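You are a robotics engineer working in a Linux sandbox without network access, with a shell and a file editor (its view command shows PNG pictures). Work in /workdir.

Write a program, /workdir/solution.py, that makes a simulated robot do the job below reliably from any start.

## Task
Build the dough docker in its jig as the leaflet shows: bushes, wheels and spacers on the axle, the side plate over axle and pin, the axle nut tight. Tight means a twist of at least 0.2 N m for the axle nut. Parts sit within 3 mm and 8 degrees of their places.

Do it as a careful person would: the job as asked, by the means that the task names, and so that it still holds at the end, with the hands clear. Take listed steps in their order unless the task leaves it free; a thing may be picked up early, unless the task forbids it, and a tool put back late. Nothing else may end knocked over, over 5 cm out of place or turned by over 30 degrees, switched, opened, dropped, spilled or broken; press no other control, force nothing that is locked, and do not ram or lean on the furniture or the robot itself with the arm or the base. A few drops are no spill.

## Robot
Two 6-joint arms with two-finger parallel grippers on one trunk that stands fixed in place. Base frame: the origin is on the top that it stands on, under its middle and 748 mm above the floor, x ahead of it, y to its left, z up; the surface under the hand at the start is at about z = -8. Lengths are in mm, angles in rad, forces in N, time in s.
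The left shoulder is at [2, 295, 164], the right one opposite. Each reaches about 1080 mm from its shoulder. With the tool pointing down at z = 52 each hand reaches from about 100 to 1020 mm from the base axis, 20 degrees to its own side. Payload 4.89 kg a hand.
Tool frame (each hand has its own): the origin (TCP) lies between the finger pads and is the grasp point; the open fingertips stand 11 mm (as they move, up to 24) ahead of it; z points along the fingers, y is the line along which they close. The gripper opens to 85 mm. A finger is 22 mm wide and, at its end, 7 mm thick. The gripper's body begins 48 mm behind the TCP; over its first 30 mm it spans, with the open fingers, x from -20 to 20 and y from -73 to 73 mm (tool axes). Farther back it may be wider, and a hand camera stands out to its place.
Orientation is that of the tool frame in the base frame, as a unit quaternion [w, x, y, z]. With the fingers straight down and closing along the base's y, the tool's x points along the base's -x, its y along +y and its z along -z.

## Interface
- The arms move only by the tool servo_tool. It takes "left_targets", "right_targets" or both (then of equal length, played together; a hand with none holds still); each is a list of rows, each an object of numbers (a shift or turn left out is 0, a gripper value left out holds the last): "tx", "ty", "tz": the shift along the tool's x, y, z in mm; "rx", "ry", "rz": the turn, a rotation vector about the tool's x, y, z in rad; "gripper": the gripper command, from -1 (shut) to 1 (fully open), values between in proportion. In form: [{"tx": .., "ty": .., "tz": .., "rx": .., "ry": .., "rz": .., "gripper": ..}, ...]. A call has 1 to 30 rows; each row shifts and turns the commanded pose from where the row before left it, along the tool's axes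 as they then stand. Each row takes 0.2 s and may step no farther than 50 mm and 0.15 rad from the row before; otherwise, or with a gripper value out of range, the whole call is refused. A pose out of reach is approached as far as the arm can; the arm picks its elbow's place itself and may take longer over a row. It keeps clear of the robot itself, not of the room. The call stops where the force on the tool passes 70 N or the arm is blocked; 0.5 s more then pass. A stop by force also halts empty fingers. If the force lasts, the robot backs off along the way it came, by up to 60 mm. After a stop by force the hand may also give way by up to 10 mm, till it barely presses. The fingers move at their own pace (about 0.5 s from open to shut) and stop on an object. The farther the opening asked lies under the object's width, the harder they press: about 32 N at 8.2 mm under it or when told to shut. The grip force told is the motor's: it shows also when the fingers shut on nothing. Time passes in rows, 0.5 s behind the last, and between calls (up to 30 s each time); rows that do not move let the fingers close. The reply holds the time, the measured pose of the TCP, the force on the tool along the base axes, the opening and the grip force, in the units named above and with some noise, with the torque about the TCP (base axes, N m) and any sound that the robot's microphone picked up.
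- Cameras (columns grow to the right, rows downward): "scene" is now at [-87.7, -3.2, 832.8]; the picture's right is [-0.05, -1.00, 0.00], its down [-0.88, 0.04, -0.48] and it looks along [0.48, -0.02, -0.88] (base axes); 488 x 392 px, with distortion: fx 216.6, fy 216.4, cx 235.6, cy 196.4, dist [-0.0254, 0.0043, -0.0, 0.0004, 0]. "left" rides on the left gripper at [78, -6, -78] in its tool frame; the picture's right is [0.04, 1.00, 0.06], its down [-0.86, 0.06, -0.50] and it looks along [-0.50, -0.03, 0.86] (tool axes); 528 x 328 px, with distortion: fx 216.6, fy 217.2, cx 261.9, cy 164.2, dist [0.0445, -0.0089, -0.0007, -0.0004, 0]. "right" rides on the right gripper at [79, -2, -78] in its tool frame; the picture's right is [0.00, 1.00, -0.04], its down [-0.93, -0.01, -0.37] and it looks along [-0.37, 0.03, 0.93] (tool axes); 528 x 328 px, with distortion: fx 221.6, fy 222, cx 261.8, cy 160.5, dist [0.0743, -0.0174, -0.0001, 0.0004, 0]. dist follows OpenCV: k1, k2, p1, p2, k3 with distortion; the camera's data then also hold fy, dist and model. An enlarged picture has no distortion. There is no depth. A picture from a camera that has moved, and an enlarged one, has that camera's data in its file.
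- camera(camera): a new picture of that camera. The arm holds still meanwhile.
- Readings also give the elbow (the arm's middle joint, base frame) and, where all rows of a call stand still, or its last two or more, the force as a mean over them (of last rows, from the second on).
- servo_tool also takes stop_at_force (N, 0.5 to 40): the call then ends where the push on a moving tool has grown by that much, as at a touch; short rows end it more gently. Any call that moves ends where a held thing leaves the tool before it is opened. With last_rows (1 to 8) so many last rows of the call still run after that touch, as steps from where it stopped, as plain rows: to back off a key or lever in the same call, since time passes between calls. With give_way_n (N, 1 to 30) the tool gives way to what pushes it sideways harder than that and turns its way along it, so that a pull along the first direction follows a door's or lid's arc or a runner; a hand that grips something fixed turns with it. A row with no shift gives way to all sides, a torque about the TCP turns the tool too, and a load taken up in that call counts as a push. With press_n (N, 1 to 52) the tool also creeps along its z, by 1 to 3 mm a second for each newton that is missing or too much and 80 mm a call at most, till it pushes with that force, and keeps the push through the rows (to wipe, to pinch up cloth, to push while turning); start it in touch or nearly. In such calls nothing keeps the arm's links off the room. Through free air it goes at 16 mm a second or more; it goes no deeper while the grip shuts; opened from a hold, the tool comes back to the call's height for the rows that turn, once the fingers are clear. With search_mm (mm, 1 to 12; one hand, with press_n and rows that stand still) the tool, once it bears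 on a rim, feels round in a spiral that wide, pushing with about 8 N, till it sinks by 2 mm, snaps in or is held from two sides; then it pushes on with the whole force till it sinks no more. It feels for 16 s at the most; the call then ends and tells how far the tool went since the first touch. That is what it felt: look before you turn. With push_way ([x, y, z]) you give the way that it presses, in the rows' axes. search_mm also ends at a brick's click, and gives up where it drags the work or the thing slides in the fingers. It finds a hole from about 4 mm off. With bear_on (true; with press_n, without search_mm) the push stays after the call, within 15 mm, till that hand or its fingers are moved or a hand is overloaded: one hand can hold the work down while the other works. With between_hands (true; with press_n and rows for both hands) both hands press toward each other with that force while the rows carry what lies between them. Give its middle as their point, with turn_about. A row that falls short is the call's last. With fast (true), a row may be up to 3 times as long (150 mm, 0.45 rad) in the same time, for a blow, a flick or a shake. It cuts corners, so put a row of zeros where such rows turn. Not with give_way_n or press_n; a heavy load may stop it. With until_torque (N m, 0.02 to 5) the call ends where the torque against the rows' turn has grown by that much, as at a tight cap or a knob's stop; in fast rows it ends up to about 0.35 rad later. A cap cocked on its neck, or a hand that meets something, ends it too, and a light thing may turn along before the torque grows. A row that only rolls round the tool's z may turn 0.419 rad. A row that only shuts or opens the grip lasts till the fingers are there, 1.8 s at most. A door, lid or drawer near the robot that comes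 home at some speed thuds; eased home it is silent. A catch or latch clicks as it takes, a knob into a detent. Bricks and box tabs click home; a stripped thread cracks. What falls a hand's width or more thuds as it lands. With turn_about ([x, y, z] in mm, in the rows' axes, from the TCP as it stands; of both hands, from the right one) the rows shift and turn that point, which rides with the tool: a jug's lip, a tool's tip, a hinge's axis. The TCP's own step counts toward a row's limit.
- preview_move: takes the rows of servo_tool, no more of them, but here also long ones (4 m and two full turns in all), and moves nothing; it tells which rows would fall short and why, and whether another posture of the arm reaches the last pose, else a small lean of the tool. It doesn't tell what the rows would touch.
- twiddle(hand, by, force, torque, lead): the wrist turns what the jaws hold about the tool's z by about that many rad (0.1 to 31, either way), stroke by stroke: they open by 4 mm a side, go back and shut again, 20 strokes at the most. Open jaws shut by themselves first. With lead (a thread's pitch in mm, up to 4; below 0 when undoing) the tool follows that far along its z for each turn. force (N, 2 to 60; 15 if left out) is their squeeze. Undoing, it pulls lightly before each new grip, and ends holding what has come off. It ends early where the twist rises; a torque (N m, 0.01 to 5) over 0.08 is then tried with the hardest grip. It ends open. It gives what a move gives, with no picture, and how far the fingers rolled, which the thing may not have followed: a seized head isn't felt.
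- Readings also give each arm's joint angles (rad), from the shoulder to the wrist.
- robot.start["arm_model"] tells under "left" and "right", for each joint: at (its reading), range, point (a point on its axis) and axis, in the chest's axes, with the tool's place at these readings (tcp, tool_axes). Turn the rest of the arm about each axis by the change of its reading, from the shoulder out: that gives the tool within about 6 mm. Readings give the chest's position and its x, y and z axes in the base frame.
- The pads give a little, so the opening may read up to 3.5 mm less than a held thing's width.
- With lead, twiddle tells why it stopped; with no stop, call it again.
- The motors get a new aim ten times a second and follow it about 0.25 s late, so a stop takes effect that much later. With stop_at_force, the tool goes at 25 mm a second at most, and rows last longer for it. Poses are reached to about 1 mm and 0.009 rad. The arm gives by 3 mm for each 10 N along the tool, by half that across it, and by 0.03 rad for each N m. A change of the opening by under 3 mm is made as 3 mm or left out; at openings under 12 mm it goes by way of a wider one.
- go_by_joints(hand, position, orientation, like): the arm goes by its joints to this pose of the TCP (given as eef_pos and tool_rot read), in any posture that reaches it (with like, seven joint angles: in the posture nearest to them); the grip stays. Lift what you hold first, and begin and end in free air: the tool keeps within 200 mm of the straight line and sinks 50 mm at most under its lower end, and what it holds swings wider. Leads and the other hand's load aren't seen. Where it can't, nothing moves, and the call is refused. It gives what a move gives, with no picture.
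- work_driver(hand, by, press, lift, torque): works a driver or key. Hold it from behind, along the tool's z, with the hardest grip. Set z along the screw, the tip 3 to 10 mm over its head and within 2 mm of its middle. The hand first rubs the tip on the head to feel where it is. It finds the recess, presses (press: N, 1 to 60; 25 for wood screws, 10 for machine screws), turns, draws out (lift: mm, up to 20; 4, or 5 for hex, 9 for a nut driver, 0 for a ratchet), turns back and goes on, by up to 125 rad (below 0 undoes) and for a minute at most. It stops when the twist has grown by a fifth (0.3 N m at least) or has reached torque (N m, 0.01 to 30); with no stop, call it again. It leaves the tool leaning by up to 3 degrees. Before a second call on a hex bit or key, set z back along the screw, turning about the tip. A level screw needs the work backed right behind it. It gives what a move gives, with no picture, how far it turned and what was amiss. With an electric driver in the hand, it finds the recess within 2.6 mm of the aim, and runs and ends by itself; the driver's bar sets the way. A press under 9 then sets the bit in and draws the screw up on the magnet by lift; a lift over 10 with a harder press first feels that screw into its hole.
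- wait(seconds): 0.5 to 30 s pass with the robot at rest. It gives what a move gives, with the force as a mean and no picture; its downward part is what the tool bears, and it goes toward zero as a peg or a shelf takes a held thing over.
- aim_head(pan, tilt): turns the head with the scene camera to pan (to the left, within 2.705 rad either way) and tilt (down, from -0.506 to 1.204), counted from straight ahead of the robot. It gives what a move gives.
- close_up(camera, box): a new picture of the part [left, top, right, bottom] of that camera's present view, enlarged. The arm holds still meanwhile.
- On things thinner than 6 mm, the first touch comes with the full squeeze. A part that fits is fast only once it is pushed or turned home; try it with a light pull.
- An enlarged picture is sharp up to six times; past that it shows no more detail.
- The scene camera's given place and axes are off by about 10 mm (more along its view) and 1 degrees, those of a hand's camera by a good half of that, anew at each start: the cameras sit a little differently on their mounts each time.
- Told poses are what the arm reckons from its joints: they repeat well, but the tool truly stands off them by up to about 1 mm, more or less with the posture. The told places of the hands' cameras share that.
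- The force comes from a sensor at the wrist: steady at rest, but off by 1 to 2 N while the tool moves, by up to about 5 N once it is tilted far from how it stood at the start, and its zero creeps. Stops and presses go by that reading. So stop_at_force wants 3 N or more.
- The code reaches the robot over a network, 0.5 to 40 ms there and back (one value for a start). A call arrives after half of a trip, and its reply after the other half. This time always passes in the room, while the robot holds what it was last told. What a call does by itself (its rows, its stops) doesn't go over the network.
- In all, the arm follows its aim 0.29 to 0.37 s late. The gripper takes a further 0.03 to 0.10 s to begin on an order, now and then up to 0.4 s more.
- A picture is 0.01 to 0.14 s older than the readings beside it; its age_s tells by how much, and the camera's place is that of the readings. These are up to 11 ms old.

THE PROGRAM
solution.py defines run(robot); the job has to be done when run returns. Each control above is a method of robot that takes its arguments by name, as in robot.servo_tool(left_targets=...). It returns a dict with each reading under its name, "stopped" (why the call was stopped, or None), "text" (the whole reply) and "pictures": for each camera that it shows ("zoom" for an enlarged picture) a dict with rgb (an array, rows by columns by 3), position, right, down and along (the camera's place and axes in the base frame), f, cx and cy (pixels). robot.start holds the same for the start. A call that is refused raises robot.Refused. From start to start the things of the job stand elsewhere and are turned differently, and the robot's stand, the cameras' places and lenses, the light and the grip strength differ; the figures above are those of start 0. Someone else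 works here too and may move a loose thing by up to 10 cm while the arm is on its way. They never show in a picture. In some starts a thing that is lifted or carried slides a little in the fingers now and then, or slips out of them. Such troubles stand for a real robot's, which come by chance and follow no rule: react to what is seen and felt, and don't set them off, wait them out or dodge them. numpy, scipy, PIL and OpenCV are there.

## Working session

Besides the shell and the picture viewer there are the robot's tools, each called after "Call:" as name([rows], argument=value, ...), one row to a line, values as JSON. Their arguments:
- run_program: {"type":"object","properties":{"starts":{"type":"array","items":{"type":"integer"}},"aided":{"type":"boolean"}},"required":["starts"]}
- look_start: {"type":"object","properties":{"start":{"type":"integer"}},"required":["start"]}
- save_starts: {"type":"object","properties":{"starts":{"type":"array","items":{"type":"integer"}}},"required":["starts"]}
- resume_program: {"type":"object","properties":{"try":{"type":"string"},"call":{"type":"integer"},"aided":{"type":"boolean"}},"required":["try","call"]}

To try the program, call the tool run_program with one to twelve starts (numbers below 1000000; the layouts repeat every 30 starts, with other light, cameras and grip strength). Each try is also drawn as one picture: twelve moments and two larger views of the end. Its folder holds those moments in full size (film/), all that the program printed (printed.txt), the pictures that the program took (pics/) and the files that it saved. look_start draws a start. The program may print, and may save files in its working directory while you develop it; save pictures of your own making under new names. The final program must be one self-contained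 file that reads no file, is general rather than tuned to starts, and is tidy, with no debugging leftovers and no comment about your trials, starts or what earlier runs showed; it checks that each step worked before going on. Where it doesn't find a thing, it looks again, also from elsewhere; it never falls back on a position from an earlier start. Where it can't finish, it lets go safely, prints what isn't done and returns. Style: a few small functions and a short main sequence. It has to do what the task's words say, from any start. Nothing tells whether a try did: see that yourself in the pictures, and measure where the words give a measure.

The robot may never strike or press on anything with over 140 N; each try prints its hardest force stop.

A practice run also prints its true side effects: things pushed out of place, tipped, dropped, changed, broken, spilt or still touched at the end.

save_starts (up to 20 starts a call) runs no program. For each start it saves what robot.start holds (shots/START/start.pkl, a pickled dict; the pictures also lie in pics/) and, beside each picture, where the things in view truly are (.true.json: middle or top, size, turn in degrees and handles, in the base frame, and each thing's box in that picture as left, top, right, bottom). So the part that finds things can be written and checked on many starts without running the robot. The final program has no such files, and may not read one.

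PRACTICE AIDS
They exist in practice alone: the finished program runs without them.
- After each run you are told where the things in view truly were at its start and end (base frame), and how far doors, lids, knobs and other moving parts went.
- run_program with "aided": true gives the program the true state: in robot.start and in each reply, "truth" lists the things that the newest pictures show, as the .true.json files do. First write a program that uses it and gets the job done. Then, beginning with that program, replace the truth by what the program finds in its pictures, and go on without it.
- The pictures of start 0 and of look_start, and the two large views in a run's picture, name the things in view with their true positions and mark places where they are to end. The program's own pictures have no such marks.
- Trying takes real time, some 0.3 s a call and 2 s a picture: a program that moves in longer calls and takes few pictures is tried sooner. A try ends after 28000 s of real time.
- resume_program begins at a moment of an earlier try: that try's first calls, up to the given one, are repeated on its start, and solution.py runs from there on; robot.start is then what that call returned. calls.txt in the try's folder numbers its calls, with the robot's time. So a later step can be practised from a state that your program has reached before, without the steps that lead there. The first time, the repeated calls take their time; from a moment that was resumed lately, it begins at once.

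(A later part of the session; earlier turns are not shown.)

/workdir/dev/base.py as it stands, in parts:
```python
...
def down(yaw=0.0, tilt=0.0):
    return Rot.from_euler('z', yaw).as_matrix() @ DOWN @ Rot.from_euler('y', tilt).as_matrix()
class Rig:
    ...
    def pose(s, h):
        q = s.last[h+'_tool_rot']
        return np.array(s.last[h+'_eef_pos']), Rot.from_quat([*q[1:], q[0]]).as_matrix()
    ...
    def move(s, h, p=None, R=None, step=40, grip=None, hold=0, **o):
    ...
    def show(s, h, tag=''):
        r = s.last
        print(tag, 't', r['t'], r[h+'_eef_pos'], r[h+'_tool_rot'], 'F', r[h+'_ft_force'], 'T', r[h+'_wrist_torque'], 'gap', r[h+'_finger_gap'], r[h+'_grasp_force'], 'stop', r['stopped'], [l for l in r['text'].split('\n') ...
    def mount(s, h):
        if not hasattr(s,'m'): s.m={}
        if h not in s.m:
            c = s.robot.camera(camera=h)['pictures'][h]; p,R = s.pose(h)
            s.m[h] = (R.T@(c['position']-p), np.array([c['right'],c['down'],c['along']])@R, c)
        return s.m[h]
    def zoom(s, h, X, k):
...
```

View /tmp/m1.png

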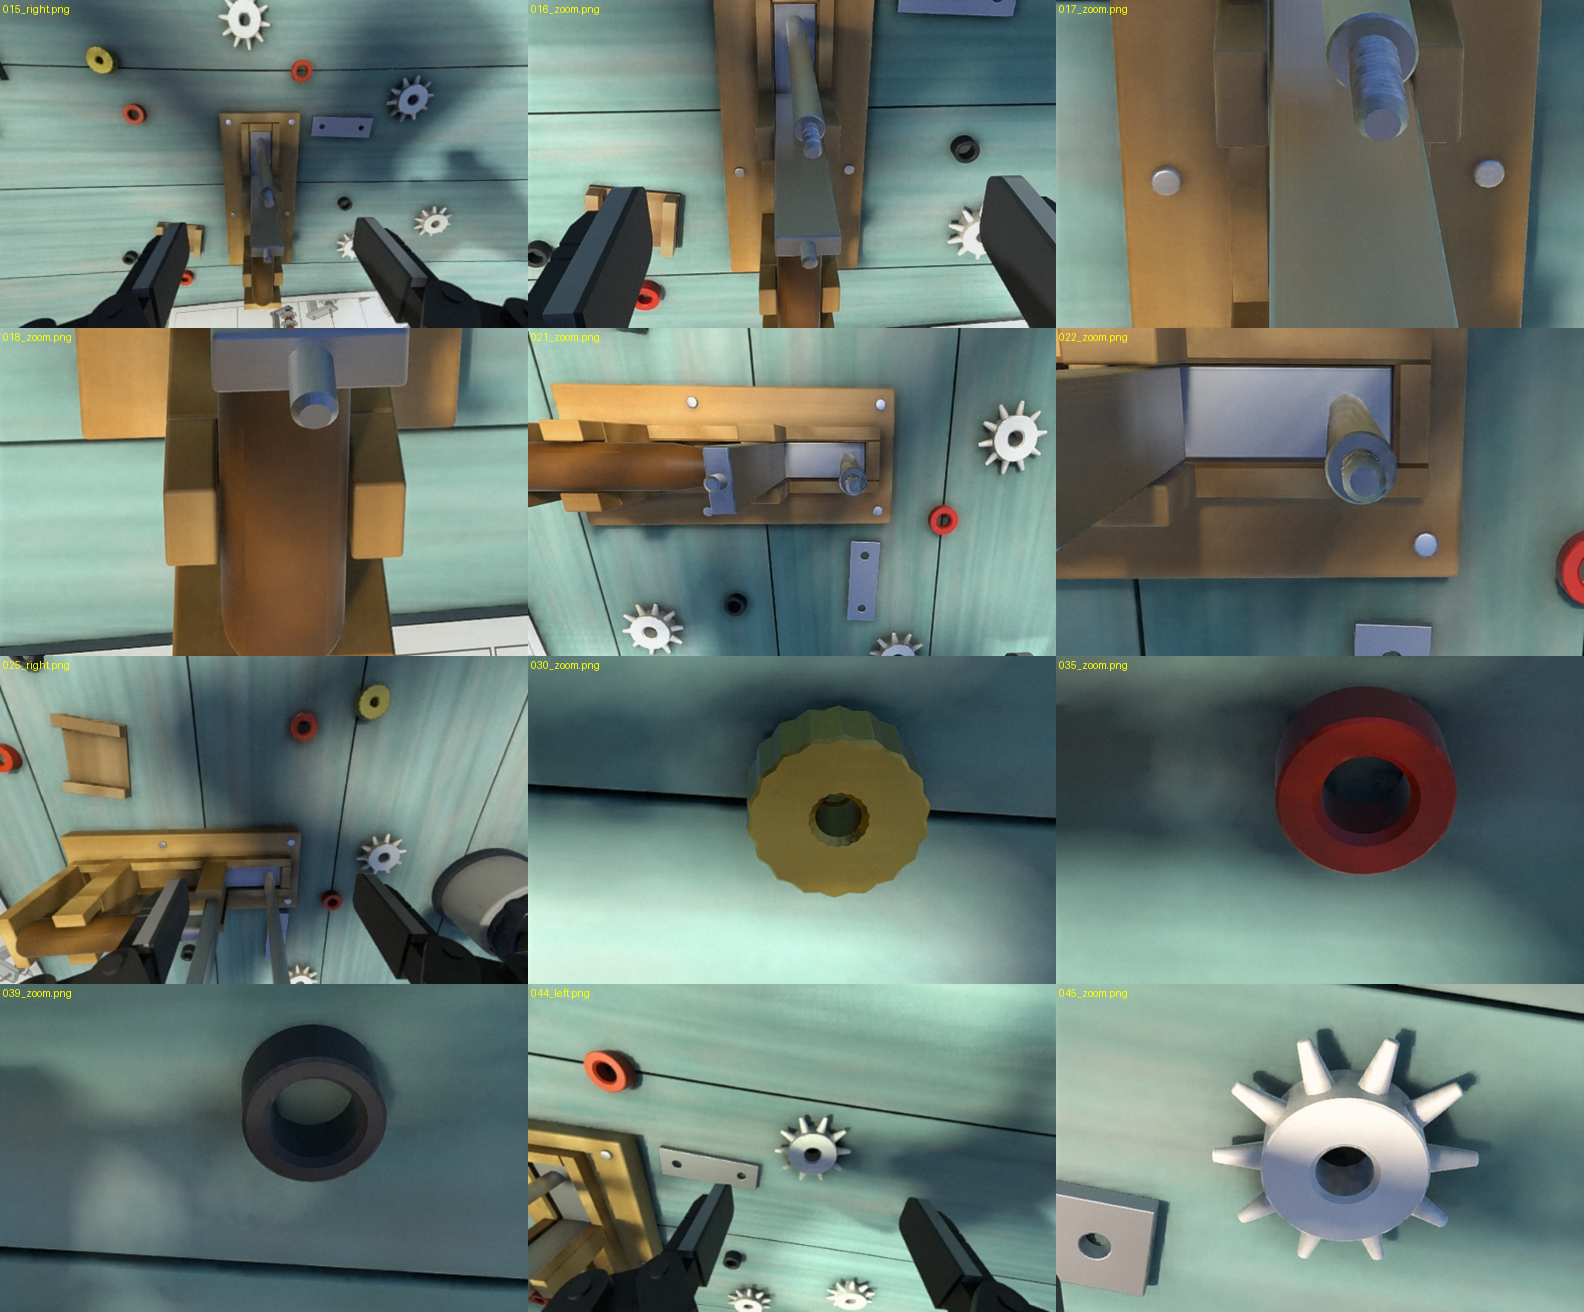

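View /tmp/m.png

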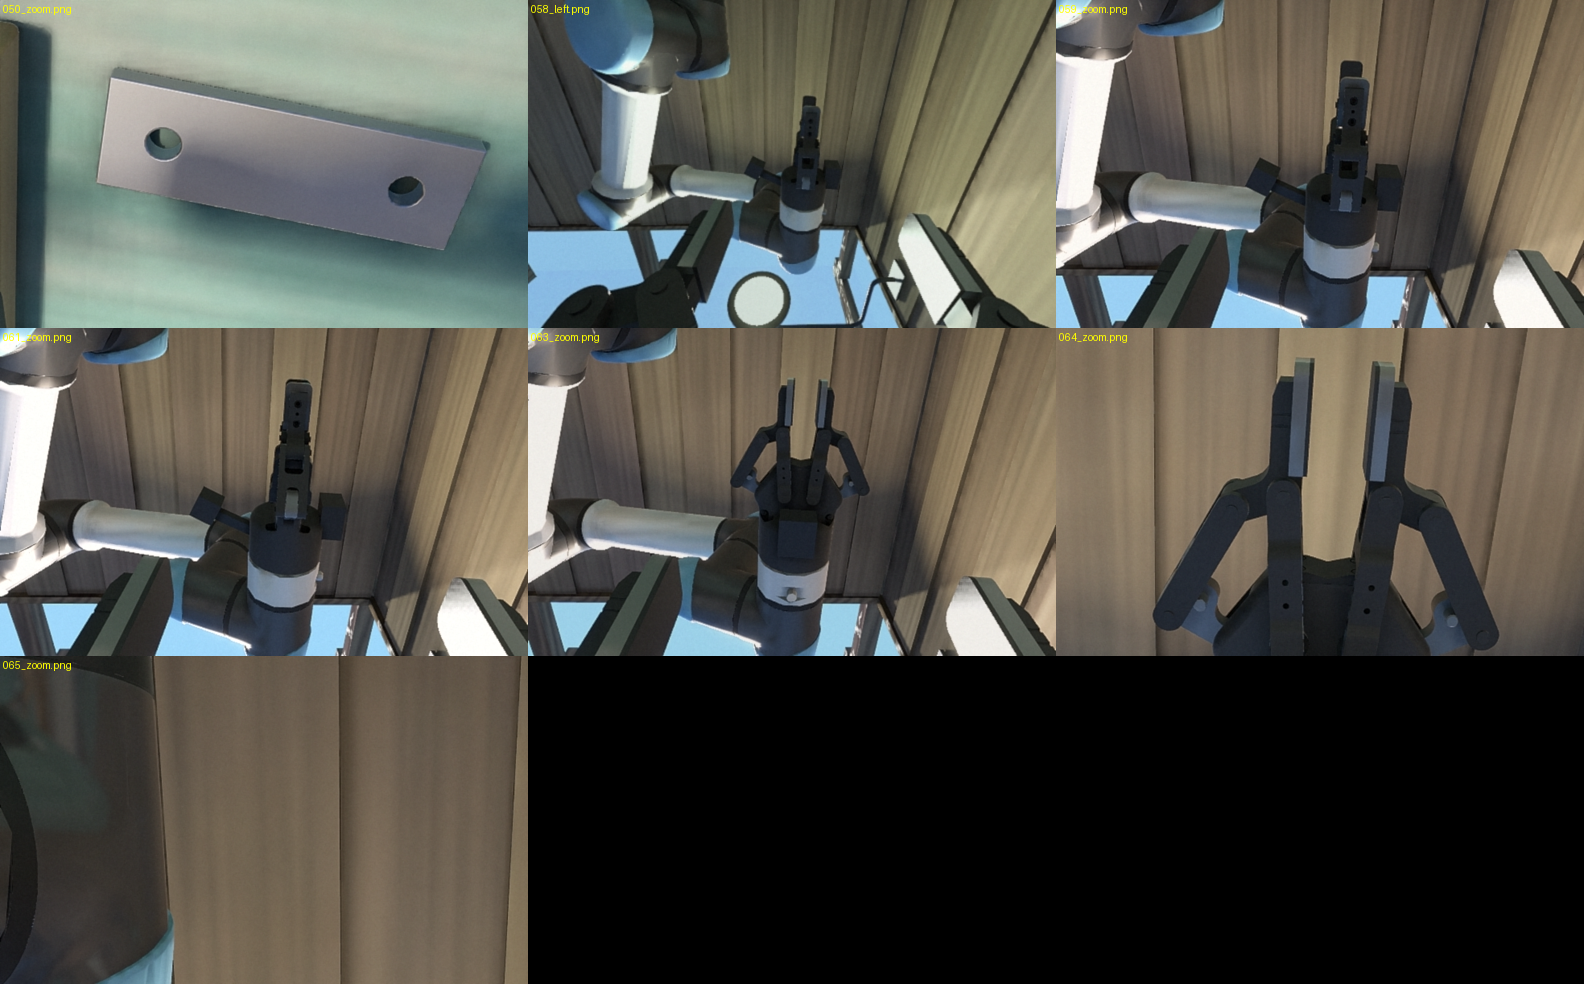

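```bash
cd /workdir; cat >> dev/base.py <<'EOF'
def path_rows(p0,R0,way):
    rows=[]
    for p,R in way:
        p=np.array(p,float)
        rows.append(dict(zip(('tx','ty','tz','rx','ry','rz'), map(float,[*(R0.T@(p-p0)),*Rot.from_matrix(R0.T@R).as_rotvec()]))))
        p0,R0=p,R
    return rows
EOF
cat > dev/e2.py <<'EOF'
def run(robot):
    g = Rig(robot)
    g.move('left',[380,420,300],down(0)); g.move('right',[380,-420,300],down(0))
    for X in ([149,-218],[-7,-247],[16,-178],[83,-73],[70,-125],[112,-190],[127,-283],[199,-383],[253,532],[147,324],[94,62],[72,193]):
        for h in ('right','left'):
            if abs(X[1])>300 and (X[1]>0)!=(h=='left'): continue
            p0,R0=g.pose(h)
            for yaw in (-135,-90,-45,0,45,90,135,179):
                R=down(np.radians(yaw))
                t0=time.time()
                r=robot.preview_move(**{h+'_targets':path_rows(p0,R0,[([300,np.sign(p0[1])*150,220],R),([*X,220],R),([*X,100],R),([*X,16],R)])})
                print(X,h,yaw,round(time.time()-t0,2),r['text'])
    print(r)
EOF
cat dev/base.py dev/e2.py > solution.py
```

```text
(no output)
```

Call:
run_program(starts=[0], aided=true)

```text
start 0: the program ran to its end; ended at 8 s after 170 calls; force stops 0; side effects: none; picture: runs/004_start0/film.png
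truly, at the start (base frame, mm): end bush middle [414.0, -274.0, -3.0], turned -53.0 degrees; pin wheel middle [125.0, -65.0, -1.0], turned -32.0 degrees; spacer ring middle [178.0, -6.0, -3.0], turned -53.0 degrees; pin wheel middle [408.0, 178.0, -1.0], turned 2.0 degrees; spacer ring middle [222.0, 307.0, -3.0], turned 155.0 degrees; spacer ring middle [206.0, -205.0, -3.0], turned -18.0 degrees; pin wheel middle [225.0, 121.0, -1.0], turned 129.0 degrees; spacer ring middle [467.0, -203.0, -3.0], turned -11.0 degrees; pin wheel middle [439.0, 64.0, -1.0], turned 104.0 degrees; end bush middle [364.0, 50.0, -3.0], turned 175.0 degrees; side plate middle [250.0, 43.0, -5.0], turned -99.0 degrees; axle nut middle [149.0, -218.0, -1.0], turned -153.0 degrees; leaflet middle [633.0, -33.0, 126.0], turned -93.0 degrees; docker frame middle [335.0, -71.0, 81.0], turned -96.0 degrees; wooden rest middle [392.0, -196.0, -1.0], turned -104.0 degrees
truly, at the end (base frame, mm): end bush middle [414.0, -274.0, -3.0], turned -53.0 degrees; pin wheel middle [125.0, -65.0, -1.0], turned -32.0 degrees; spacer ring middle [178.0, -6.0, -3.0], turned -53.0 degrees; pin wheel middle [408.0, 178.0, -1.0], turned 2.0 degrees; pin wheel middle [199.0, -383.0, -1.0], turned 160.0 degrees; spacer ring middle [206.0, -205.0, -3.0], turned -18.0 degrees; pin wheel middle [225.0, 121.0, -1.0], turned 129.0 degrees; spacer ring middle [467.0, -203.0, -3.0], turned -11.0 degrees; pin wheel middle [439.0, 64.0, -1.0], turned 104.0 degrees; end bush middle [364.0, 50.0, -3.0], turned 175.0 degrees; side plate middle [250.0, 43.0, -5.0], turned -99.0 degrees; axle nut middle [149.0, -218.0, -1.0], turned -153.0 degrees; wooden rest middle [392.0, -196.0, -1.0], turned -104.0 degrees; docker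 frame middle [335.0, -71.0, 81.0], turned -96.0 degrees
, 0.0] rad about the base axes)
{'stopped': None, 'text': 'left hand would fall short: row 1, 2, 3, 4 (row 1: joint 6 at its end (1 is at the shoulder); short by 39.0 mm and 0.419 rad; no clear posture reaches the last pose from here; it does with the tool turned by [0.262, 0.0, 0.0] rad about the base axes)', 'left hand would fall short': 'row 1, 2, 3, 4 (row 1: joint 6 at its end (1 is at the shoulder); short by 39.0 mm and 0.419 rad; no clear posture reaches the last pose from here; it does with the tool turned by [0.262, 0.0, 0.0] rad about the base axes)', 'truth': [{'name': 'end bush', 'centre': [414.0, -274.0, -3.0], 'size': [18.0, 17.0, 10.0], 'yaw': -53.0, 'tilt': 0, 'foot_top_z': [-8.0, 2.0]}, {'name': 'pin wheel', 'centre': [125.0, -65.0, -1.0], 'size': [53.0, 51.0, 14.0], 'yaw': -32.0, 'tilt': 0, 'foot_top_z': [-8.0, 6.0]}, {'name': 'spacer ring', 'centre': [178.0, -6.0, -3.0], 'size': [23.0, 22.0, 10.0], 'yaw': -53.0, 'tilt': 0, 'foot_top_z': [-8.0, 2.0]}, {'name': 'pin wheel', 'centre': [408.0, 178.0, -1.0], 'size': [53.0, 51.0, 14.0], 'yaw': 2.0, 'tilt': 0, 'foot_top_z': [-8.0, 6.0]}, {'name': 'spacer ring', 'centre': [222.0, 307.0, -3.0], 'size': [23.0, 22.0, 10.0], 'yaw': 155.0, 'tilt': 0, 'foot_top_z': [-8.0, 2.0]}, {'name': 'spacer ring', 'centre': [206.0, -205.0, -3.0], 'size': [23.0, 22.0, 10.0], 'yaw': -18.0, 'tilt': 0, 'foot_top_z': [-8.0, 2.0]}, {'name': 'pin wheel', 'centre': [225.0, 121.0, -1.0], 'size': [53.0, 51.0, 14.0], 'yaw': 129.0, 'tilt': 0, 'foot_top_z': [-8.0, 6.0]}, {'name': 'spacer ring', 'centre': [467.0, -203.0, -3.0], 'size': [23.0, 22.0, 10.0], 'yaw': -11.0, 'tilt': 0, 'foot_top_z': [-8.0, 2.0]}, {'name': 'pin wheel', 'centre': [439.0, 64.0, -1.0], 'size': [53.0, 51.0, 14.0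], 'yaw': 104.0, 'tilt': 0, 'foot_top_z': [-8.0, 6.0]}, {'name': 'end bush', 'centre': [364.0, 50.0, -3.0], 'size': [18.0, 17.0, 10.0], 'yaw': 175.0, 'tilt': 0, 'foot_top_z': [-8.0, 2.0]}, {'name': 'side plate', 'centre': [250.0, 43.0, -5.0], 'size': [75.0, 25.0, 5.0], 'yaw': -99.0, 'tilt': 0, 'foot_top_z': [-8.0, -3.0]}, {'name': 'axle nut', 'centre': [149.0, -218.0, -1.0], 'size': [25.0, 24.0, 14.0], 'yaw': -153.0, 'tilt': 0, 'foot_top_z': [-8.0, 7.0]}, {'name': 'wooden rest', 'centre': [392.0, -196.0, -1.0], 'size': [65.0, 50.0, 13.0], 'yaw': -104.0, 'tilt': 0, 'foot_top_z': [-8.0, 6.0]}, {'name': 'docker frame', 'centre': [335.0, -71.0, 81.0], 'size': [25.0, 193.0, 146.0], 'yaw': -96.0, 'tilt': 0, 'foot_top_z': [8.0, 154.0]}], 'pictures': {}}
```

```bash
cd /workdir; python3 - <<'EOF'
import re
for l in open('runs/004_start0/printed.txt').read().split('\n')[:168]:
    for a,b in (('hand would fall short: ',''),("the arm would meet the robot's body",'BODY'),('no clear posture reaches the last pose from here','NOPOST'),('it does with the tool turned by','lean'),(' rad about the base axes',''),(' at its end (1 is at the shoulder)','end'),('short by ',''),("the arm can't take that pose from this posture",'CANT'),('another posture','ALT')):
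        l=l.replace(a,b)
    l=re.sub(r' 0\.\d+ (left|right)','',l)
    if ' 179 ' in l or ' 135 ' in l or ' -135 ' in l or ' 45 ' in l or ' -45 ' in l: continue
    print(l[:170])
EOF
head -8 runs/004_start0/printed.txt | cut -c1-400
```

```text
[149, -218] right -90 row 4 (row 4: BODY; 41.0 mm and 0.0 rad; NOPOST; lean [0.0, 0.262, 0.0])
[149, -218] right 0 row 4 (row 4: BODY; 42.0 mm and 0.0 rad; NOPOST; lean [-0.262, 0.0, 0.0])
[149, -218] right 90 row 4 (row 4: BODY; 41.0 mm and 0.0 rad; NOPOST; lean [0.0, -0.262, 0.0])
[149, -218] left -90 row 2, 3, 4 (row 2: the arm would meet the other arm; 34.0 mm and 0.0 rad; NOPOST; lean [-0.524, 0.0, 0.0])
[149, -218] left 0 row 2, 3, 4 (row 2: the arm would meet the other arm; 47.0 mm and 0.0 rad; NOPOST)
[149, -218] left 90 row 2, 3, 4 (row 2: the arm would meet the other arm; 34.0 mm and 0.0 rad; NOPOST)
[-7, -247] right -90 row 3, 4 (row 3: BODY; 29.0 mm and 0.0 rad; NOPOST; lean [0.0, -0.262, 0.0])
[-7, -247] right 0 row 3, 4 (row 3: BODY; 112.0 mm and 0.0 rad; NOPOST; lean [-0.262, 0.0, 0.0])
[-7, -247] right 90 row 3, 4 (row 3: BODY; 46.0 mm and 0.0 rad; NOPOST; lean [-0.367, -0.367, 0.0])
[-7, -247] left -90 row 2, 3, 4 (row 2: the arm would meet the other arm; 125.0 mm and 0.0 rad; NOPOST; lean [-0.192, -0.192, 0.0])
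[-7, -247] left 0 row 2, 3, 4 (row 2: the arm would meet the other arm; 138.0 mm and 0.0 rad; NOPOST; lean [-0.262, 0.0, 0.0])
[-7, -247] left 90 row 2, 3, 4 (row 2: the arm would meet the other arm; 153.0 mm and 0.0 rad; NOPOST; lean [-0.262, 0.0, 0.0])
[16, -178] right -90 row 4 (row 4: BODY; 17.0 mm and 0.0 rad; NOPOST; lean [0.192, 0.192, 0.0])
[16, -178] right 0 row 4 (row 4: BODY; 17.0 mm and 0.0 rad; NOPOST; lean [-0.262, 0.0, 0.0])
[16, -178] right 90 row 4 (row 4: BODY; 17.0 mm and 0.0 rad; NOPOST; lean [0.0, -0.262, 0.0])
[16, -178] left -90 row 2, 3, 4 (row 2: the arm would meet the other arm; 66.0 mm and 0.0 rad; ALT of the arm reaches the last pose)
[16, -178] left 0 row 2, 3, 4 (row 2: the arm would meet the other arm; 66.0 mm and 0.0 rad; ALT of the arm reaches the last pose)
[16, -178] left 90 row 2, 3, 4 (row 2: the arm would meet the other arm; 83.0 mm and 0.0 rad; ALT of the arm reaches the last pose)
[83, -73] right -90 0.07 every row is in reach
[83, -73] right 0 0.07 every row is in reach
[83, -73] right 90 0.07 every row is in reach
[83, -73] left -90 0.07 every row is in reach
[83, -73] left 0 0.07 every row is in reach
[83, -73] left 90 0.07 every row is in reach
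[70, -125] right -90 0.07 every row is in reach
[70, -125] right 0 0.11 every row is in reach
[70, -125] right 90 0.07 every row is in reach
[70, -125] left -90 0.07 every row is in reach
[70, -125] left 0 row 3, 4 (row 3: the arm would meet the other arm; 91.0 mm and 0.0 rad; ALT of the arm reaches the last pose)
[70, -125] left 90 row 2, 3, 4 (row 2: the arm would meet the other arm; 8.0 mm and 0.0 rad; ALT of the arm reaches the last pose)
[112, -190] right -90 row 4 (row 4: BODY; 28.0 mm and 0.0 rad; NOPOST; lean [0.0, 0.262, 0.0])
[112, -190] right 0 row 4 (row 4: BODY; 28.0 mm and 0.0 rad; NOPOST; lean [-0.262, 0.0, 0.0])
[112, -190] right 90 row 4 (row 4: BODY; 28.0 mm and 0.0 rad; NOPOST; lean [0.0, -0.262, 0.0])
[112, -190] left -90 row 2, 3, 4 (row 2: the arm would meet the other arm; 3.0 mm and 0.0 rad; NOPOST; lean [-0.262, 0.0, 0.0])
[112, -190] left 0 row 2, 3, 4 (row 2: the arm would meet the other arm; 50.0 mm and 0.0 rad; NOPOST; lean [-0.524, 0.0, 0.0])
[112, -190] left 90 row 2, 3, 4 (row 2: the arm would meet the other arm; 3.0 mm and 0.0 rad; NOPOST)
[127, -283] right -90 row 2, 3, 4 (row 2: BODY; 34.0 mm and 0.0 rad; NOPOST; lean [-0.192, -0.192, 0.0])
[127, -283] right 0 row 3, 4 (row 3: BODY; 119.0 mm and 0.0 rad; NOPOST; lean [-0.524, 0.0, 0.0])
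[127, -283] right 90 row 2, 3, 4 (row 2: BODY; 34.0 mm and 0.0 rad; NOPOST; lean [-0.524, 0.0, 0.0])
[127, -283] left -90 row 2, 3, 4 (row 2: the arm would meet the other arm; 103.0 mm and 0.0 rad; NOPOST)
[127, -283] left 0 row 2, 3, 4 (row 2: the arm would meet the other arm; 114.0 mm and 0.0 rad; NOPOST)
[127, -283] left 90 row 2, 3, 4 (row 2: the arm would meet the other arm; 103.0 mm and 0.0 rad; NOPOST)
[199, -383] right -90 row 2, 3, 4 (row 2: BODY; 54.0 mm and 0.0 rad; NOPOST; lean [0.0, 0.524, 0.0])
[199, -383] right 0 row 2, 3, 4 (row 2: BODY; 34.0 mm and 0.0 rad; NOPOST; lean [-0.367, 0.367, 0.0])
[199, -383] right 90 row 2, 3, 4 (row 2: BODY; 54.0 mm and 0.0 rad; NOPOST; lean [-0.367, 0.367, 0.0])
[253, 532] left -90 row 2, 3, 4 (row 2: BODY; 104.0 mm and 0.0 rad; NOPOST; lean [0.0, 0.262, 0.0])
[253, 532] left 0 row 2, 3, 4 (row 2: BODY; 104.0 mm and 0.0 rad; NOPOST; lean [-0.262, 0.0, 0.0])
[253, 532] left 90 row 2, 3, 4 (row 2: BODY; 104.0 mm and 0.0 rad; NOPOST; lean [-0.262, 0.0, 0.0])
[147, 324] left -90 row 2, 3, 4 (row 2: BODY; 54.0 mm and 0.0 rad; NOPOST)
[147, 324] left 0 row 2, 3, 4 (row 2: BODY; 29.0 mm and 0.0 rad; NOPOST)
[147, 324] left 90 row 2, 3, 4 (row 2: BODY; 54.0 mm and 0.0 rad; NOPOST)
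[94, 62] right -90 0.07 every row is in reach
[94, 62] right 0 0.07 every row is in reach
[94, 62] right 90 0.07 every row is in reach
[94, 62] left -90 0.07 every row is in reach
[94, 62] left 0 0.07 every row is in reach
[94, 62] left 90 0.07 every row is in reach
[72, 193] right -90 row 2, 3, 4 (row 2: the arm would meet the other arm; 56.0 mm and 0.0 rad; NOPOST)
[72, 193] right 0 row 2, 3, 4 (row 2: the arm would meet the other arm; 66.0 mm and 0.0 rad; NOPOST; lean [0.262, 0.0, 0.0])
[72, 193] right 90 row 2, 3, 4 (row 2: the arm would meet the other arm; 33.0 mm and 0.0 rad; NOPOST; lean [0.262, 0.0, 0.0])
[72, 193] left -90 row 4 (row 4: BODY; 35.0 mm and 0.0 rad; NOPOST; lean [0.192, 0.192, 0.0])
[72, 193] left 0 row 4 (row 4: BODY; 35.0 mm and 0.0 rad; NOPOST; lean [0.192, 0.192, 0.0])
[72, 193] left 90 row 4 (row 4: BODY; 35.0 mm and 0.0 rad; NOPOST; lean [-0.192, -0.192, 0.0])
[149, -218] right -135 0.09 right hand would fall short: row 4 (row 4: the arm would meet the robot's body; short by 42.0 mm and 0.0 rad; no clear posture reaches the last pose from here; it does with the tool turned by [0.0, -0.262, 0.0] rad about the base axes)
[149, -218] right -90 0.08 right hand would fall short: row 4 (row 4: the arm would meet the robot's body; short by 41.0 mm and 0.0 rad; no clear posture reaches the last pose from here; it does with the tool turned by [0.0, 0.262, 0.0] rad about the base axes)
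[149, -218] right -45 0.08 right hand would fall short: row 4 (row 4: the arm would meet the robot's body; short by 42.0 mm and 0.0 rad; no clear posture reaches the last pose from here; it does with the tool turned by [-0.192, 0.192, 0.0] rad about the base axes)
[149, -218] right 0 0.08 right hand would fall short: row 4 (row 4: the arm would meet the robot's body; short by 42.0 mm and 0.0 rad; no clear posture reaches the last pose from here; it does with the tool turned by [-0.262, 0.0, 0.0] rad about the base axes)
[149, -218] right 45 0.08 right hand would fall short: row 4 (row 4: the arm would meet the robot's body; short by 76.0 mm and 0.0 rad; no clear posture reaches the last pose from here; it does with the tool turned by [-0.262, 0.0, 0.0] rad about the base axes)
[149, -218] right 90 0.08 right hand would fall short: row 4 (row 4: the arm would meet the robot's body; short by 41.0 mm and 0.0 rad; no clear posture reaches the last pose from here; it does with the tool turned by [0.0, -0.262, 0.0] rad about the base axes)
[149, -218] right 135 0.09 right hand would fall short: row 4 (row 4: the arm would meet the robot's body; short by 42.0 mm and 0.0 rad; no clear posture reaches the last pose from here; it does with the tool turned by [0.0, -0.262, 0.0] rad about the base axes)
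[149, -218] right 179 0.1 right hand would fall short: row 4 (row 4: the arm would meet the robot's body; short by 41.0 mm and 0.0 rad; no clear posture reaches the last pose from here; it does with the tool turned by [0.0, -0.262, 0.0] rad about the base axes)
```

```bash
cd /workdir; cat > dev/e3.py <<'EOF'
def run(robot):
    g = Rig(robot); data=[]
    def shot(h,X,k,name):
        z=g.zoom(h,X,k); data.append(dict(name=name,hand=h,pic=z,pose=g.pose(h),X=np.array(X,float),q=g.last[h+'_joint angles']))
    g.mount('left');g.mount('right')
    g.move('left',[400,330,330],down(0)); h='right'
    g.move(h,[251.5,-62,200],down(-0.1),hold=2)
    for a in ('tx','ty','tz'):
        out=[]
        for d in [0.25]*8+[-0.25]*12+[.25]*4:
            g.rows(h,[{a:d}]); out.append(g.pose(h)[0]-[251.5,-62,200])
        print(a); print(np.array(out).T.round(1))
    for k in range(4):
        g.rows(h,[{'tz':-10.}]*3+[{'tz':10.}]*3); g.show(h,'updown')
        g.rows(h,[{'tz':0.}]*8); g.show(h,'hold')
    for k in range(4):
        g.rows(h,[{'tz':5.}],stop_at_force=5); g.show(h,'guard')
    g.move(h,[251.5,-62,220])
    ax=np.array([251.5,-62,150.]); pin=np.array([301,-67,145.])
    for yaw,tilt,off in ((-0.1,0,(0,0,45)),(-0.1,0,(10,0,30)),(-1.2,0,(0,0,45)),(1.2,0,(0,0,45)),(-0.1,-0.5,(0,0,45)),(1.47,0.5,(0,0,45)),(1.47,-0.6,(0,0,45)),(-0.1,0.5,(0,0,45)),(-0.1,0,(60,0,100))):
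        R=down(yaw,tilt); p=ax-R@np.array(off,float)
        g.move(h,[251.5,-62,240]);g.move(h,[251.5,-62,240],R); g.move(h,p,R,hold=1); g.show(h,'ax')
        shot(h,ax,6,'axle'); shot(h,pin,6,'pin'); shot(h,ax+[20,0,-50],1.5,'frame')
    g.move(h,[251.5,-62,260]); g.move(h,[400,-330,330],down(0))
    h='left'
    g.move(h,[225,121,250],down(0))
    X=np.array([225,121,3.]);P=np.array([250,43,-3.])
    for yaw,tilt,off in ((0,0,(0,0,40)),(0,0,(40,0,120)),(-1.3,0,(0,0,40)),(1.2,0,(0,0,40)),(2.2,0,(0,0,40)),(0,-0.5,(0,0,45)),(0,0.5,(0,0,45)),(-1.57,0.4,(0,0,45)),(0,0,(30,50,60)),(0,0,(30,-30,60))):
        R=down(yaw,tilt); p=X-R@np.array(off,float)
        g.move(h,[225,121,170]);g.move(h,[225,121,170],R); g.move(h,p,R,hold=1); g.show(h,'wheel')
        shot(h,X,3.3,'wheel'); shot(h,P,3,'plate')
    g.move(h,[310,180,150],down(0))
    for w in (85,50,22,0):
        g.move(h,[310,180,30],down(0),grip=w); g.move(h,[310,180,-10],step=1.5,stop_at_force=4); g.show(h,'touch %d'%w)
        g.last=robot.wait(seconds=0.5); g.show(h,'wait')
    g.move(h,[310,180,100])
    pickle.dump(dict(data=data,m=g.m),open('d3.pkl','wb'))
EOF
cat dev/base.py dev/e3.py > solution.py
```

```text
(no output)
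```

Call:
run_program(starts=[0], aided=true)

```text
start 0: the program ran to its end; ended at 216 s after 210 calls; force stops 0; side effects: none; picture: runs/005_start0/film.png
truly, at the start (base frame, mm): end bush middle [414.0, -274.0, -3.0], turned -53.0 degrees; pin wheel middle [125.0, -65.0, -1.0], turned -32.0 degrees; spacer ring middle [178.0, -6.0, -3.0], turned -53.0 degrees; pin wheel middle [408.0, 178.0, -1.0], turned 2.0 degrees; spacer ring middle [222.0, 307.0, -3.0], turned 155.0 degrees; spacer ring middle [206.0, -205.0, -3.0], turned -18.0 degrees; pin wheel middle [225.0, 121.0, -1.0], turned 129.0 degrees; spacer ring middle [467.0, -203.0, -3.0], turned -11.0 degrees; pin wheel middle [439.0, 64.0, -1.0], turned 104.0 degrees; end bush middle [364.0, 50.0, -3.0], turned 175.0 degrees; side plate middle [250.0, 43.0, -5.0], turned -99.0 degrees; axle nut middle [149.0, -218.0, -1.0], turned -153.0 degrees; leaflet middle [633.0, -33.0, 126.0], turned -93.0 degrees; docker frame middle [335.0, -71.0, 81.0], turned -96.0 degrees; wooden rest middle [392.0, -196.0, -1.0], turned -104.0 degrees
truly, at the end (base frame, mm): end bush middle [414.0, -274.0, -3.0], turned -53.0 degrees; pin wheel middle [125.0, -65.0, -1.0], turned -32.0 degrees; spacer ring middle [178.0, -6.0, -3.0], turned -53.0 degrees; pin wheel middle [408.0, 178.0, -1.0], turned 2.0 degrees; spacer ring middle [222.0, 307.0, -3.0], turned 155.0 degrees; pin wheel middle [199.0, -383.0, -1.0], turned 160.0 degrees; spacer ring middle [206.0, -205.0, -3.0], turned -18.0 degrees; pin wheel middle [225.0, 121.0, -1.0], turned 129.0 degrees; spacer ring middle [467.0, -203.0, -3.0], turned -11.0 degrees; pin wheel middle [439.0, 64.0, -1.0], turned 104.0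 degrees; end bush middle [364.0, 50.0, -3.0], turned 175.0 degrees; side plate middle [250.0, 43.0, -5.0], turned -99.0 degrees; axle nut middle [149.0, -218.0, -1.0], turned -153.0 degrees; docker frame middle [335.0, -71.0, 81.0], turned -96.0 degrees; wooden rest middle [392.0, -196.0, -1.0], turned -104.0 degrees; leaflet middle [633.0, -33.0, 126.0], turned -93.0 degrees
] F [0.2, 0.1, 1.5] T [0.02, 0.05, 0.01] gap 85.0 0.1 stop stopped in row 20 (left hand): the force on the tool changed by as much as was asked; the commanded pose now lies on the row's line, as far along as the tool got ["left joints allow a turn about the tool's z of: [3.316, -2.618]", "stopped in row 20 (left hand): the force on the tool changed by as much as was asked; the commanded pose now lies on the row's line, as far along as the tool got"]
wait t 198.5 [310.7, 180.0, 3.1] [0.003, -0.002, 1.0, 0.001] F [0.3, 0.0, 1.2] T [0.03, 0.08, 0.01] gap 85.0 0.0 stop None []
touch 50 t 202.7 [310.1, 179.6, 13.0] [-0.002, 0.003, 1.0, 0.001] F [0.8, 0.0, 0.7] T [0.01, 0.08, 0.02] gap 50.3 0.1 stop stopped in row 14 (left hand): the force on the tool changed by as much as was asked; the commanded pose now lies on the row's line, as far along as the tool got ["left joints allow a turn about the tool's z of: [3.316, -2.618]", "stopped in row 14 (left hand): the force on the tool changed by as much as was asked; the commanded pose now lies on the row's line, as far along as the tool got"]
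wait t 203.7 [310.1, 179.6, 13.0] [-0.002, 0.003, 1.0, 0.001] F [0.6, 0.1, 0.8] T [0.0, 0.08, 0.02] gap 50.3 0.0 stop None []
touch 22 t 208.0 [310.3, 180.5, 16.2] [0.0, -0.001, 1.0, 0.0] F [0.3, -0.2, 0.5] T [0.04, 0.02, 0.02] gap 22.2 0.0 stop stopped in row 12 (left hand): the force on the tool changed by as much as was asked; the commanded pose now lies on the row's line, as far along as the tool got ["left joints allow a turn about the tool's z of: [3.316, -2.618]", "stopped in row 12 (left hand): the force on the tool changed by as much as was asked; the commanded pose now lies on the row's line, as far along as the tool got"]
wait t 209.1 [310.3, 180.5, 16.2] [0.0, -0.001, 1.0, 0.0] F [0.1, 0.0, 0.1] T [0.01, 0.03, 0.03] gap 22.2 0.1 stop None []
touch 0 t 213.4 [309.4, 179.5, 16.1] [0.0, -0.001, 1.0, 0.0] F [0.7, 0.3, 1.1] T [-0.04, 0.08, 0.01] gap 0.0 23.1 stop stopped in row 12 (left hand): the force on the tool changed by as much as was asked; the commanded pose now lies on the row's line, as far along as the tool got ["left joints allow a turn about the tool's z of: [3.316, -2.618]", "stopped in row 12 (left hand): the force on the tool changed by as much as was asked; the commanded pose now lies on the row's line, as far along as the tool got"]
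wait t 214.4 [309.4, 179.5, 16.1] [0.0, -0.001, 1.0, 0.0] F [0.4, 0.5, 0.8] T [-0.07, 0.07, 0.01] gap 0.0 23.0 stop None []
```

```bash
cd /workdir; ls runs/005*; sed 's/\["[a-z]* joints allow.*//' runs/005_start0/printed.txt | head -36 | cut -c1-260
```

```text
calls.txt
d3.pkl
film
film.png
pics
printed.txt
solution.py
tx
[[ 0.1  0.1  0.1 -0.8 -0.8 -0.8 -0.8 -0.8 -0.8 -0.8 -0.8 -0.8 -0.8  0.   0.   0.   0.   0.   1.1  1.1  1.1  1.1  0.1  0.1]
 [-0.1 -0.1 -0.1  0.   0.   0.   0.   0.   0.   0.   0.   0.   0.   0.   0.   0.   0.   0.  -0.1 -0.1 -0.1 -0.1  0.1  0. ]
 [-0.8 -0.8 -0.8 -0.6 -0.6 -0.6 -0.6 -0.6 -0.6 -0.6 -0.6 -0.6 -0.6 -1.  -0.9 -0.9 -0.9 -0.9 -0.9 -0.9 -0.9 -0.9 -0.9 -0.9]]
ty
[[ 0.1  0.1  0.1  0.3  0.4  0.4  0.3  0.3  0.3  0.3  0.3  0.3  0.3 -0.1 -0.1 -0.1 -0.1 -0.1 -0.1 -0.1 -0.1 -0.1  0.   0. ]
 [ 0.1  0.   0.1  0.9  0.8  0.8  0.8  0.8  0.8  0.8  0.8  0.9  0.8  0.1  0.2  0.2  0.2  0.2 -0.9 -0.9 -0.9 -0.9  0.   0. ]
 [-0.9 -0.9 -0.9 -0.9 -0.8 -0.8 -0.8 -0.8 -0.8 -0.8 -0.8 -0.8 -0.8 -1.1 -1.2 -1.2 -1.2 -1.2 -0.9 -1.  -1.  -1.  -1.1 -1. ]]
tz
[[ 0.   0.   0.   0.   0.   0.   0.   0.   0.   0.   0.   0.1  0.2  0.1  0.2  0.2  0.2  0.2  0.2  0.2  0.2  0.2  0.2  0.2]
 [ 0.   0.   0.   0.   0.   0.   0.   0.   0.   0.   0.   0.   0.   0.   0.   0.1  0.1  0.1  0.1  0.1  0.1  0.1  0.1  0.1]
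 [-1.  -1.  -1.  -1.  -1.  -2.  -1.9 -1.9 -1.9 -1.9 -1.9 -1.1 -1.3 -1.3 -1.3 -0.3 -0.4 -0.4 -0.4 -0.4 -0.4 -0.4 -0.4 -0.4]]
updown t 68.7 [252.0, -62.0, 199.2] [0.001, 0.049, 0.999, 0.001] F [0.6, 0.6, 0.1] T [-0.09, 0.09, 0.02] gap 85.0 0.0 stop None 
hold t 70.9 [252.0, -62.0, 199.3] [0.001, 0.049, 0.999, 0.002] F [0.5, 0.4, 0.5] T [-0.07, 0.07, 0.04] gap 85.0 0.0 stop None 
updown t 72.8 [251.8, -62.2, 199.2] [0.001, 0.049, 0.999, 0.002] F [-0.1, 0.5, 0.9] T [-0.07, -0.04, 0.01] gap 85.0 0.0 stop None 
hold t 75.0 [251.8, -62.2, 199.3] [0.001, 0.049, 0.999, 0.002] F [0.1, 0.5, 0.9] T [-0.08, -0.01, 0.0] gap 85.0 0.0 stop None 
updown t 76.9 [251.6, -62.4, 199.4] [0.001, 0.049, 0.999, 0.002] F [-0.6, 0.6, -0.6] T [-0.09, -0.1, 0.02] gap 85.0 0.0 stop None 
hold t 79.2 [251.6, -62.5, 199.5] [0.001, 0.049, 0.999, 0.002] F [-0.4, 0.5, -0.9] T [-0.08, -0.07, 0.02] gap 85.0 0.0 stop None 
updown t 81.0 [251.7, -62.3, 199.5] [0.001, 0.049, 0.999, 0.001] F [0.0, 1.1, -0.4] T [-0.17, -0.03, 0.02] gap 85.0 0.1 stop None 
hold t 83.2 [251.7, -62.3, 199.6] [0.001, 0.049, 0.999, 0.002] F [-0.1, 0.7, -0.3] T [-0.11, -0.04, 0.02] gap 85.0 0.1 stop None 
guard t 84.1 [251.6, -62.2, 194.2] [0.001, 0.049, 0.999, 0.002] F [-0.1, 1.0, 0.0] T [-0.15, -0.04, 0.01] gap 85.0 0.1 stop None 
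guard t 85.0 [251.6, -62.1, 189.0] [0.001, 0.049, 0.999, 0.002] F [-0.1, 0.7, 0.3] T [-0.11, -0.03, 0.01] gap 85.0 0.1 stop None 
guard t 85.8 [251.4, -62.3, 184.5] [0.001, 0.049, 0.999, 0.002] F [-0.2, 0.7, 0.4] T [-0.1, -0.04, 0.01] gap 85.0 0.1 stop None 
guard t 86.7 [251.9, -61.9, 179.3] [0.001, 0.049, 0.999, 0.002] F [-0.1, 0.7, 0.7] T [-0.1, -0.04, 0.01] gap 85.0 0.0 stop None 
ax t 90.7 [251.2, -61.9, 195.4] [-0.003, 0.049, 0.999, 0.002] F [0.5, 1.0, 0.6] T [-0.14, 0.06, 0.02] gap 85.0 0.0 stop None 
ax t 93.9 [261.1, -63.0, 179.8] [-0.001, 0.049, 0.999, 0.002] F [-0.1, 0.6, 0.3] T [-0.08, -0.04, 0.0] gap 85.0 0.0 stop None 
ax t 98.5 [251.7, -62.1, 195.1] [0.0, 0.563, 0.826, -0.001] F [0.1, -0.1, 0.1] T [0.0, -0.01, 0.01] gap 85.0 0.0 stop None 
ax t 105.2 [251.6, -61.9, 194.6] [-0.001, -0.564, 0.826, 0.001] F [-0.3, 0.3, 0.7] T [-0.06, -0.05, 0.01] gap 85.0 0.1 stop None 
ax t 110.2 [229.9, -60.7, 189.3] [0.247, 0.048, 0.968, -0.012] F [-0.8, -0.1, 1.2] T [-0.02, -0.03, -0.02] gap 85.0 0.1 stop None 
ax t 115.8 [253.1, -40.3, 189.9] [-0.184, -0.649, 0.719, -0.166] F [0.1, 0.0, -0.2] T [-0.05, -0.01, 0.05] gap 85.0 0.0 stop None 
ax t 120.5 [248.7, -87.8, 186.2] [0.217, -0.641, 0.709, 0.198] F [-0.4, -0.9, 0.7] T [0.05, -0.07, -0.04] gap 85.0 0.1 stop None 
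ax t 126.3 [272.9, -64.4, 189.8] [-0.248, 0.047, 0.968, 0.012] F [0.2, 0.5, -0.3] T [-0.04, 0.01, 0.09] gap 85.0 0.0 stop None 
ax t 130.1 [311.8, -68.3, 249.3] [0.0, 0.049, 0.999, -0.003] F [0.2, 0.7, 0.6] T [-0.12, 0.02, 0.0] gap 85.0 0.0 stop None 
wheel t 139.5 [225.0, 120.8, 43.2] [0.0, -0.003, 1.0, 0.0] F [0.3, 0.5, 0.4] T [-0.04, 0.05, 0.01] gap 85.0 0.1 stop None 
wheel t 143.1 [264.2, 121.8, 122.6] [0.0, 0.001, 1.0, 0.0] F [-0.2, -0.4, 0.8] T [0.04, -0.03, 0.02] gap 85.0 0.0 stop None 
wheel t 148.5 [225.1, 121.4, 43.7] [0.001, 0.605, 0.796, 0.001] F [0.5, 0.0, 0.3] T [0.0, 0.07, 0.02] gap 85.0 0.1 stop None 
```

```bash
cd /workdir; cp runs/005_start0/d3.pkl dev/; python3 - <<'EOF'
import pickle,numpy as np
from PIL import Image
D=pickle.load(open('dev/d3.pkl','rb'))['data']
for name,out in (('axle','/tmp/m.png'),('frame','/tmp/m1.png')):
    ims=[d['pic']['rgb'] for d in D if d['name']==name]
    Image.fromarray(np.vstack([np.hstack(ims[i:i+3]) for i in (0,3,6)])).save(out)
EOF
```

```text
(no output)
```

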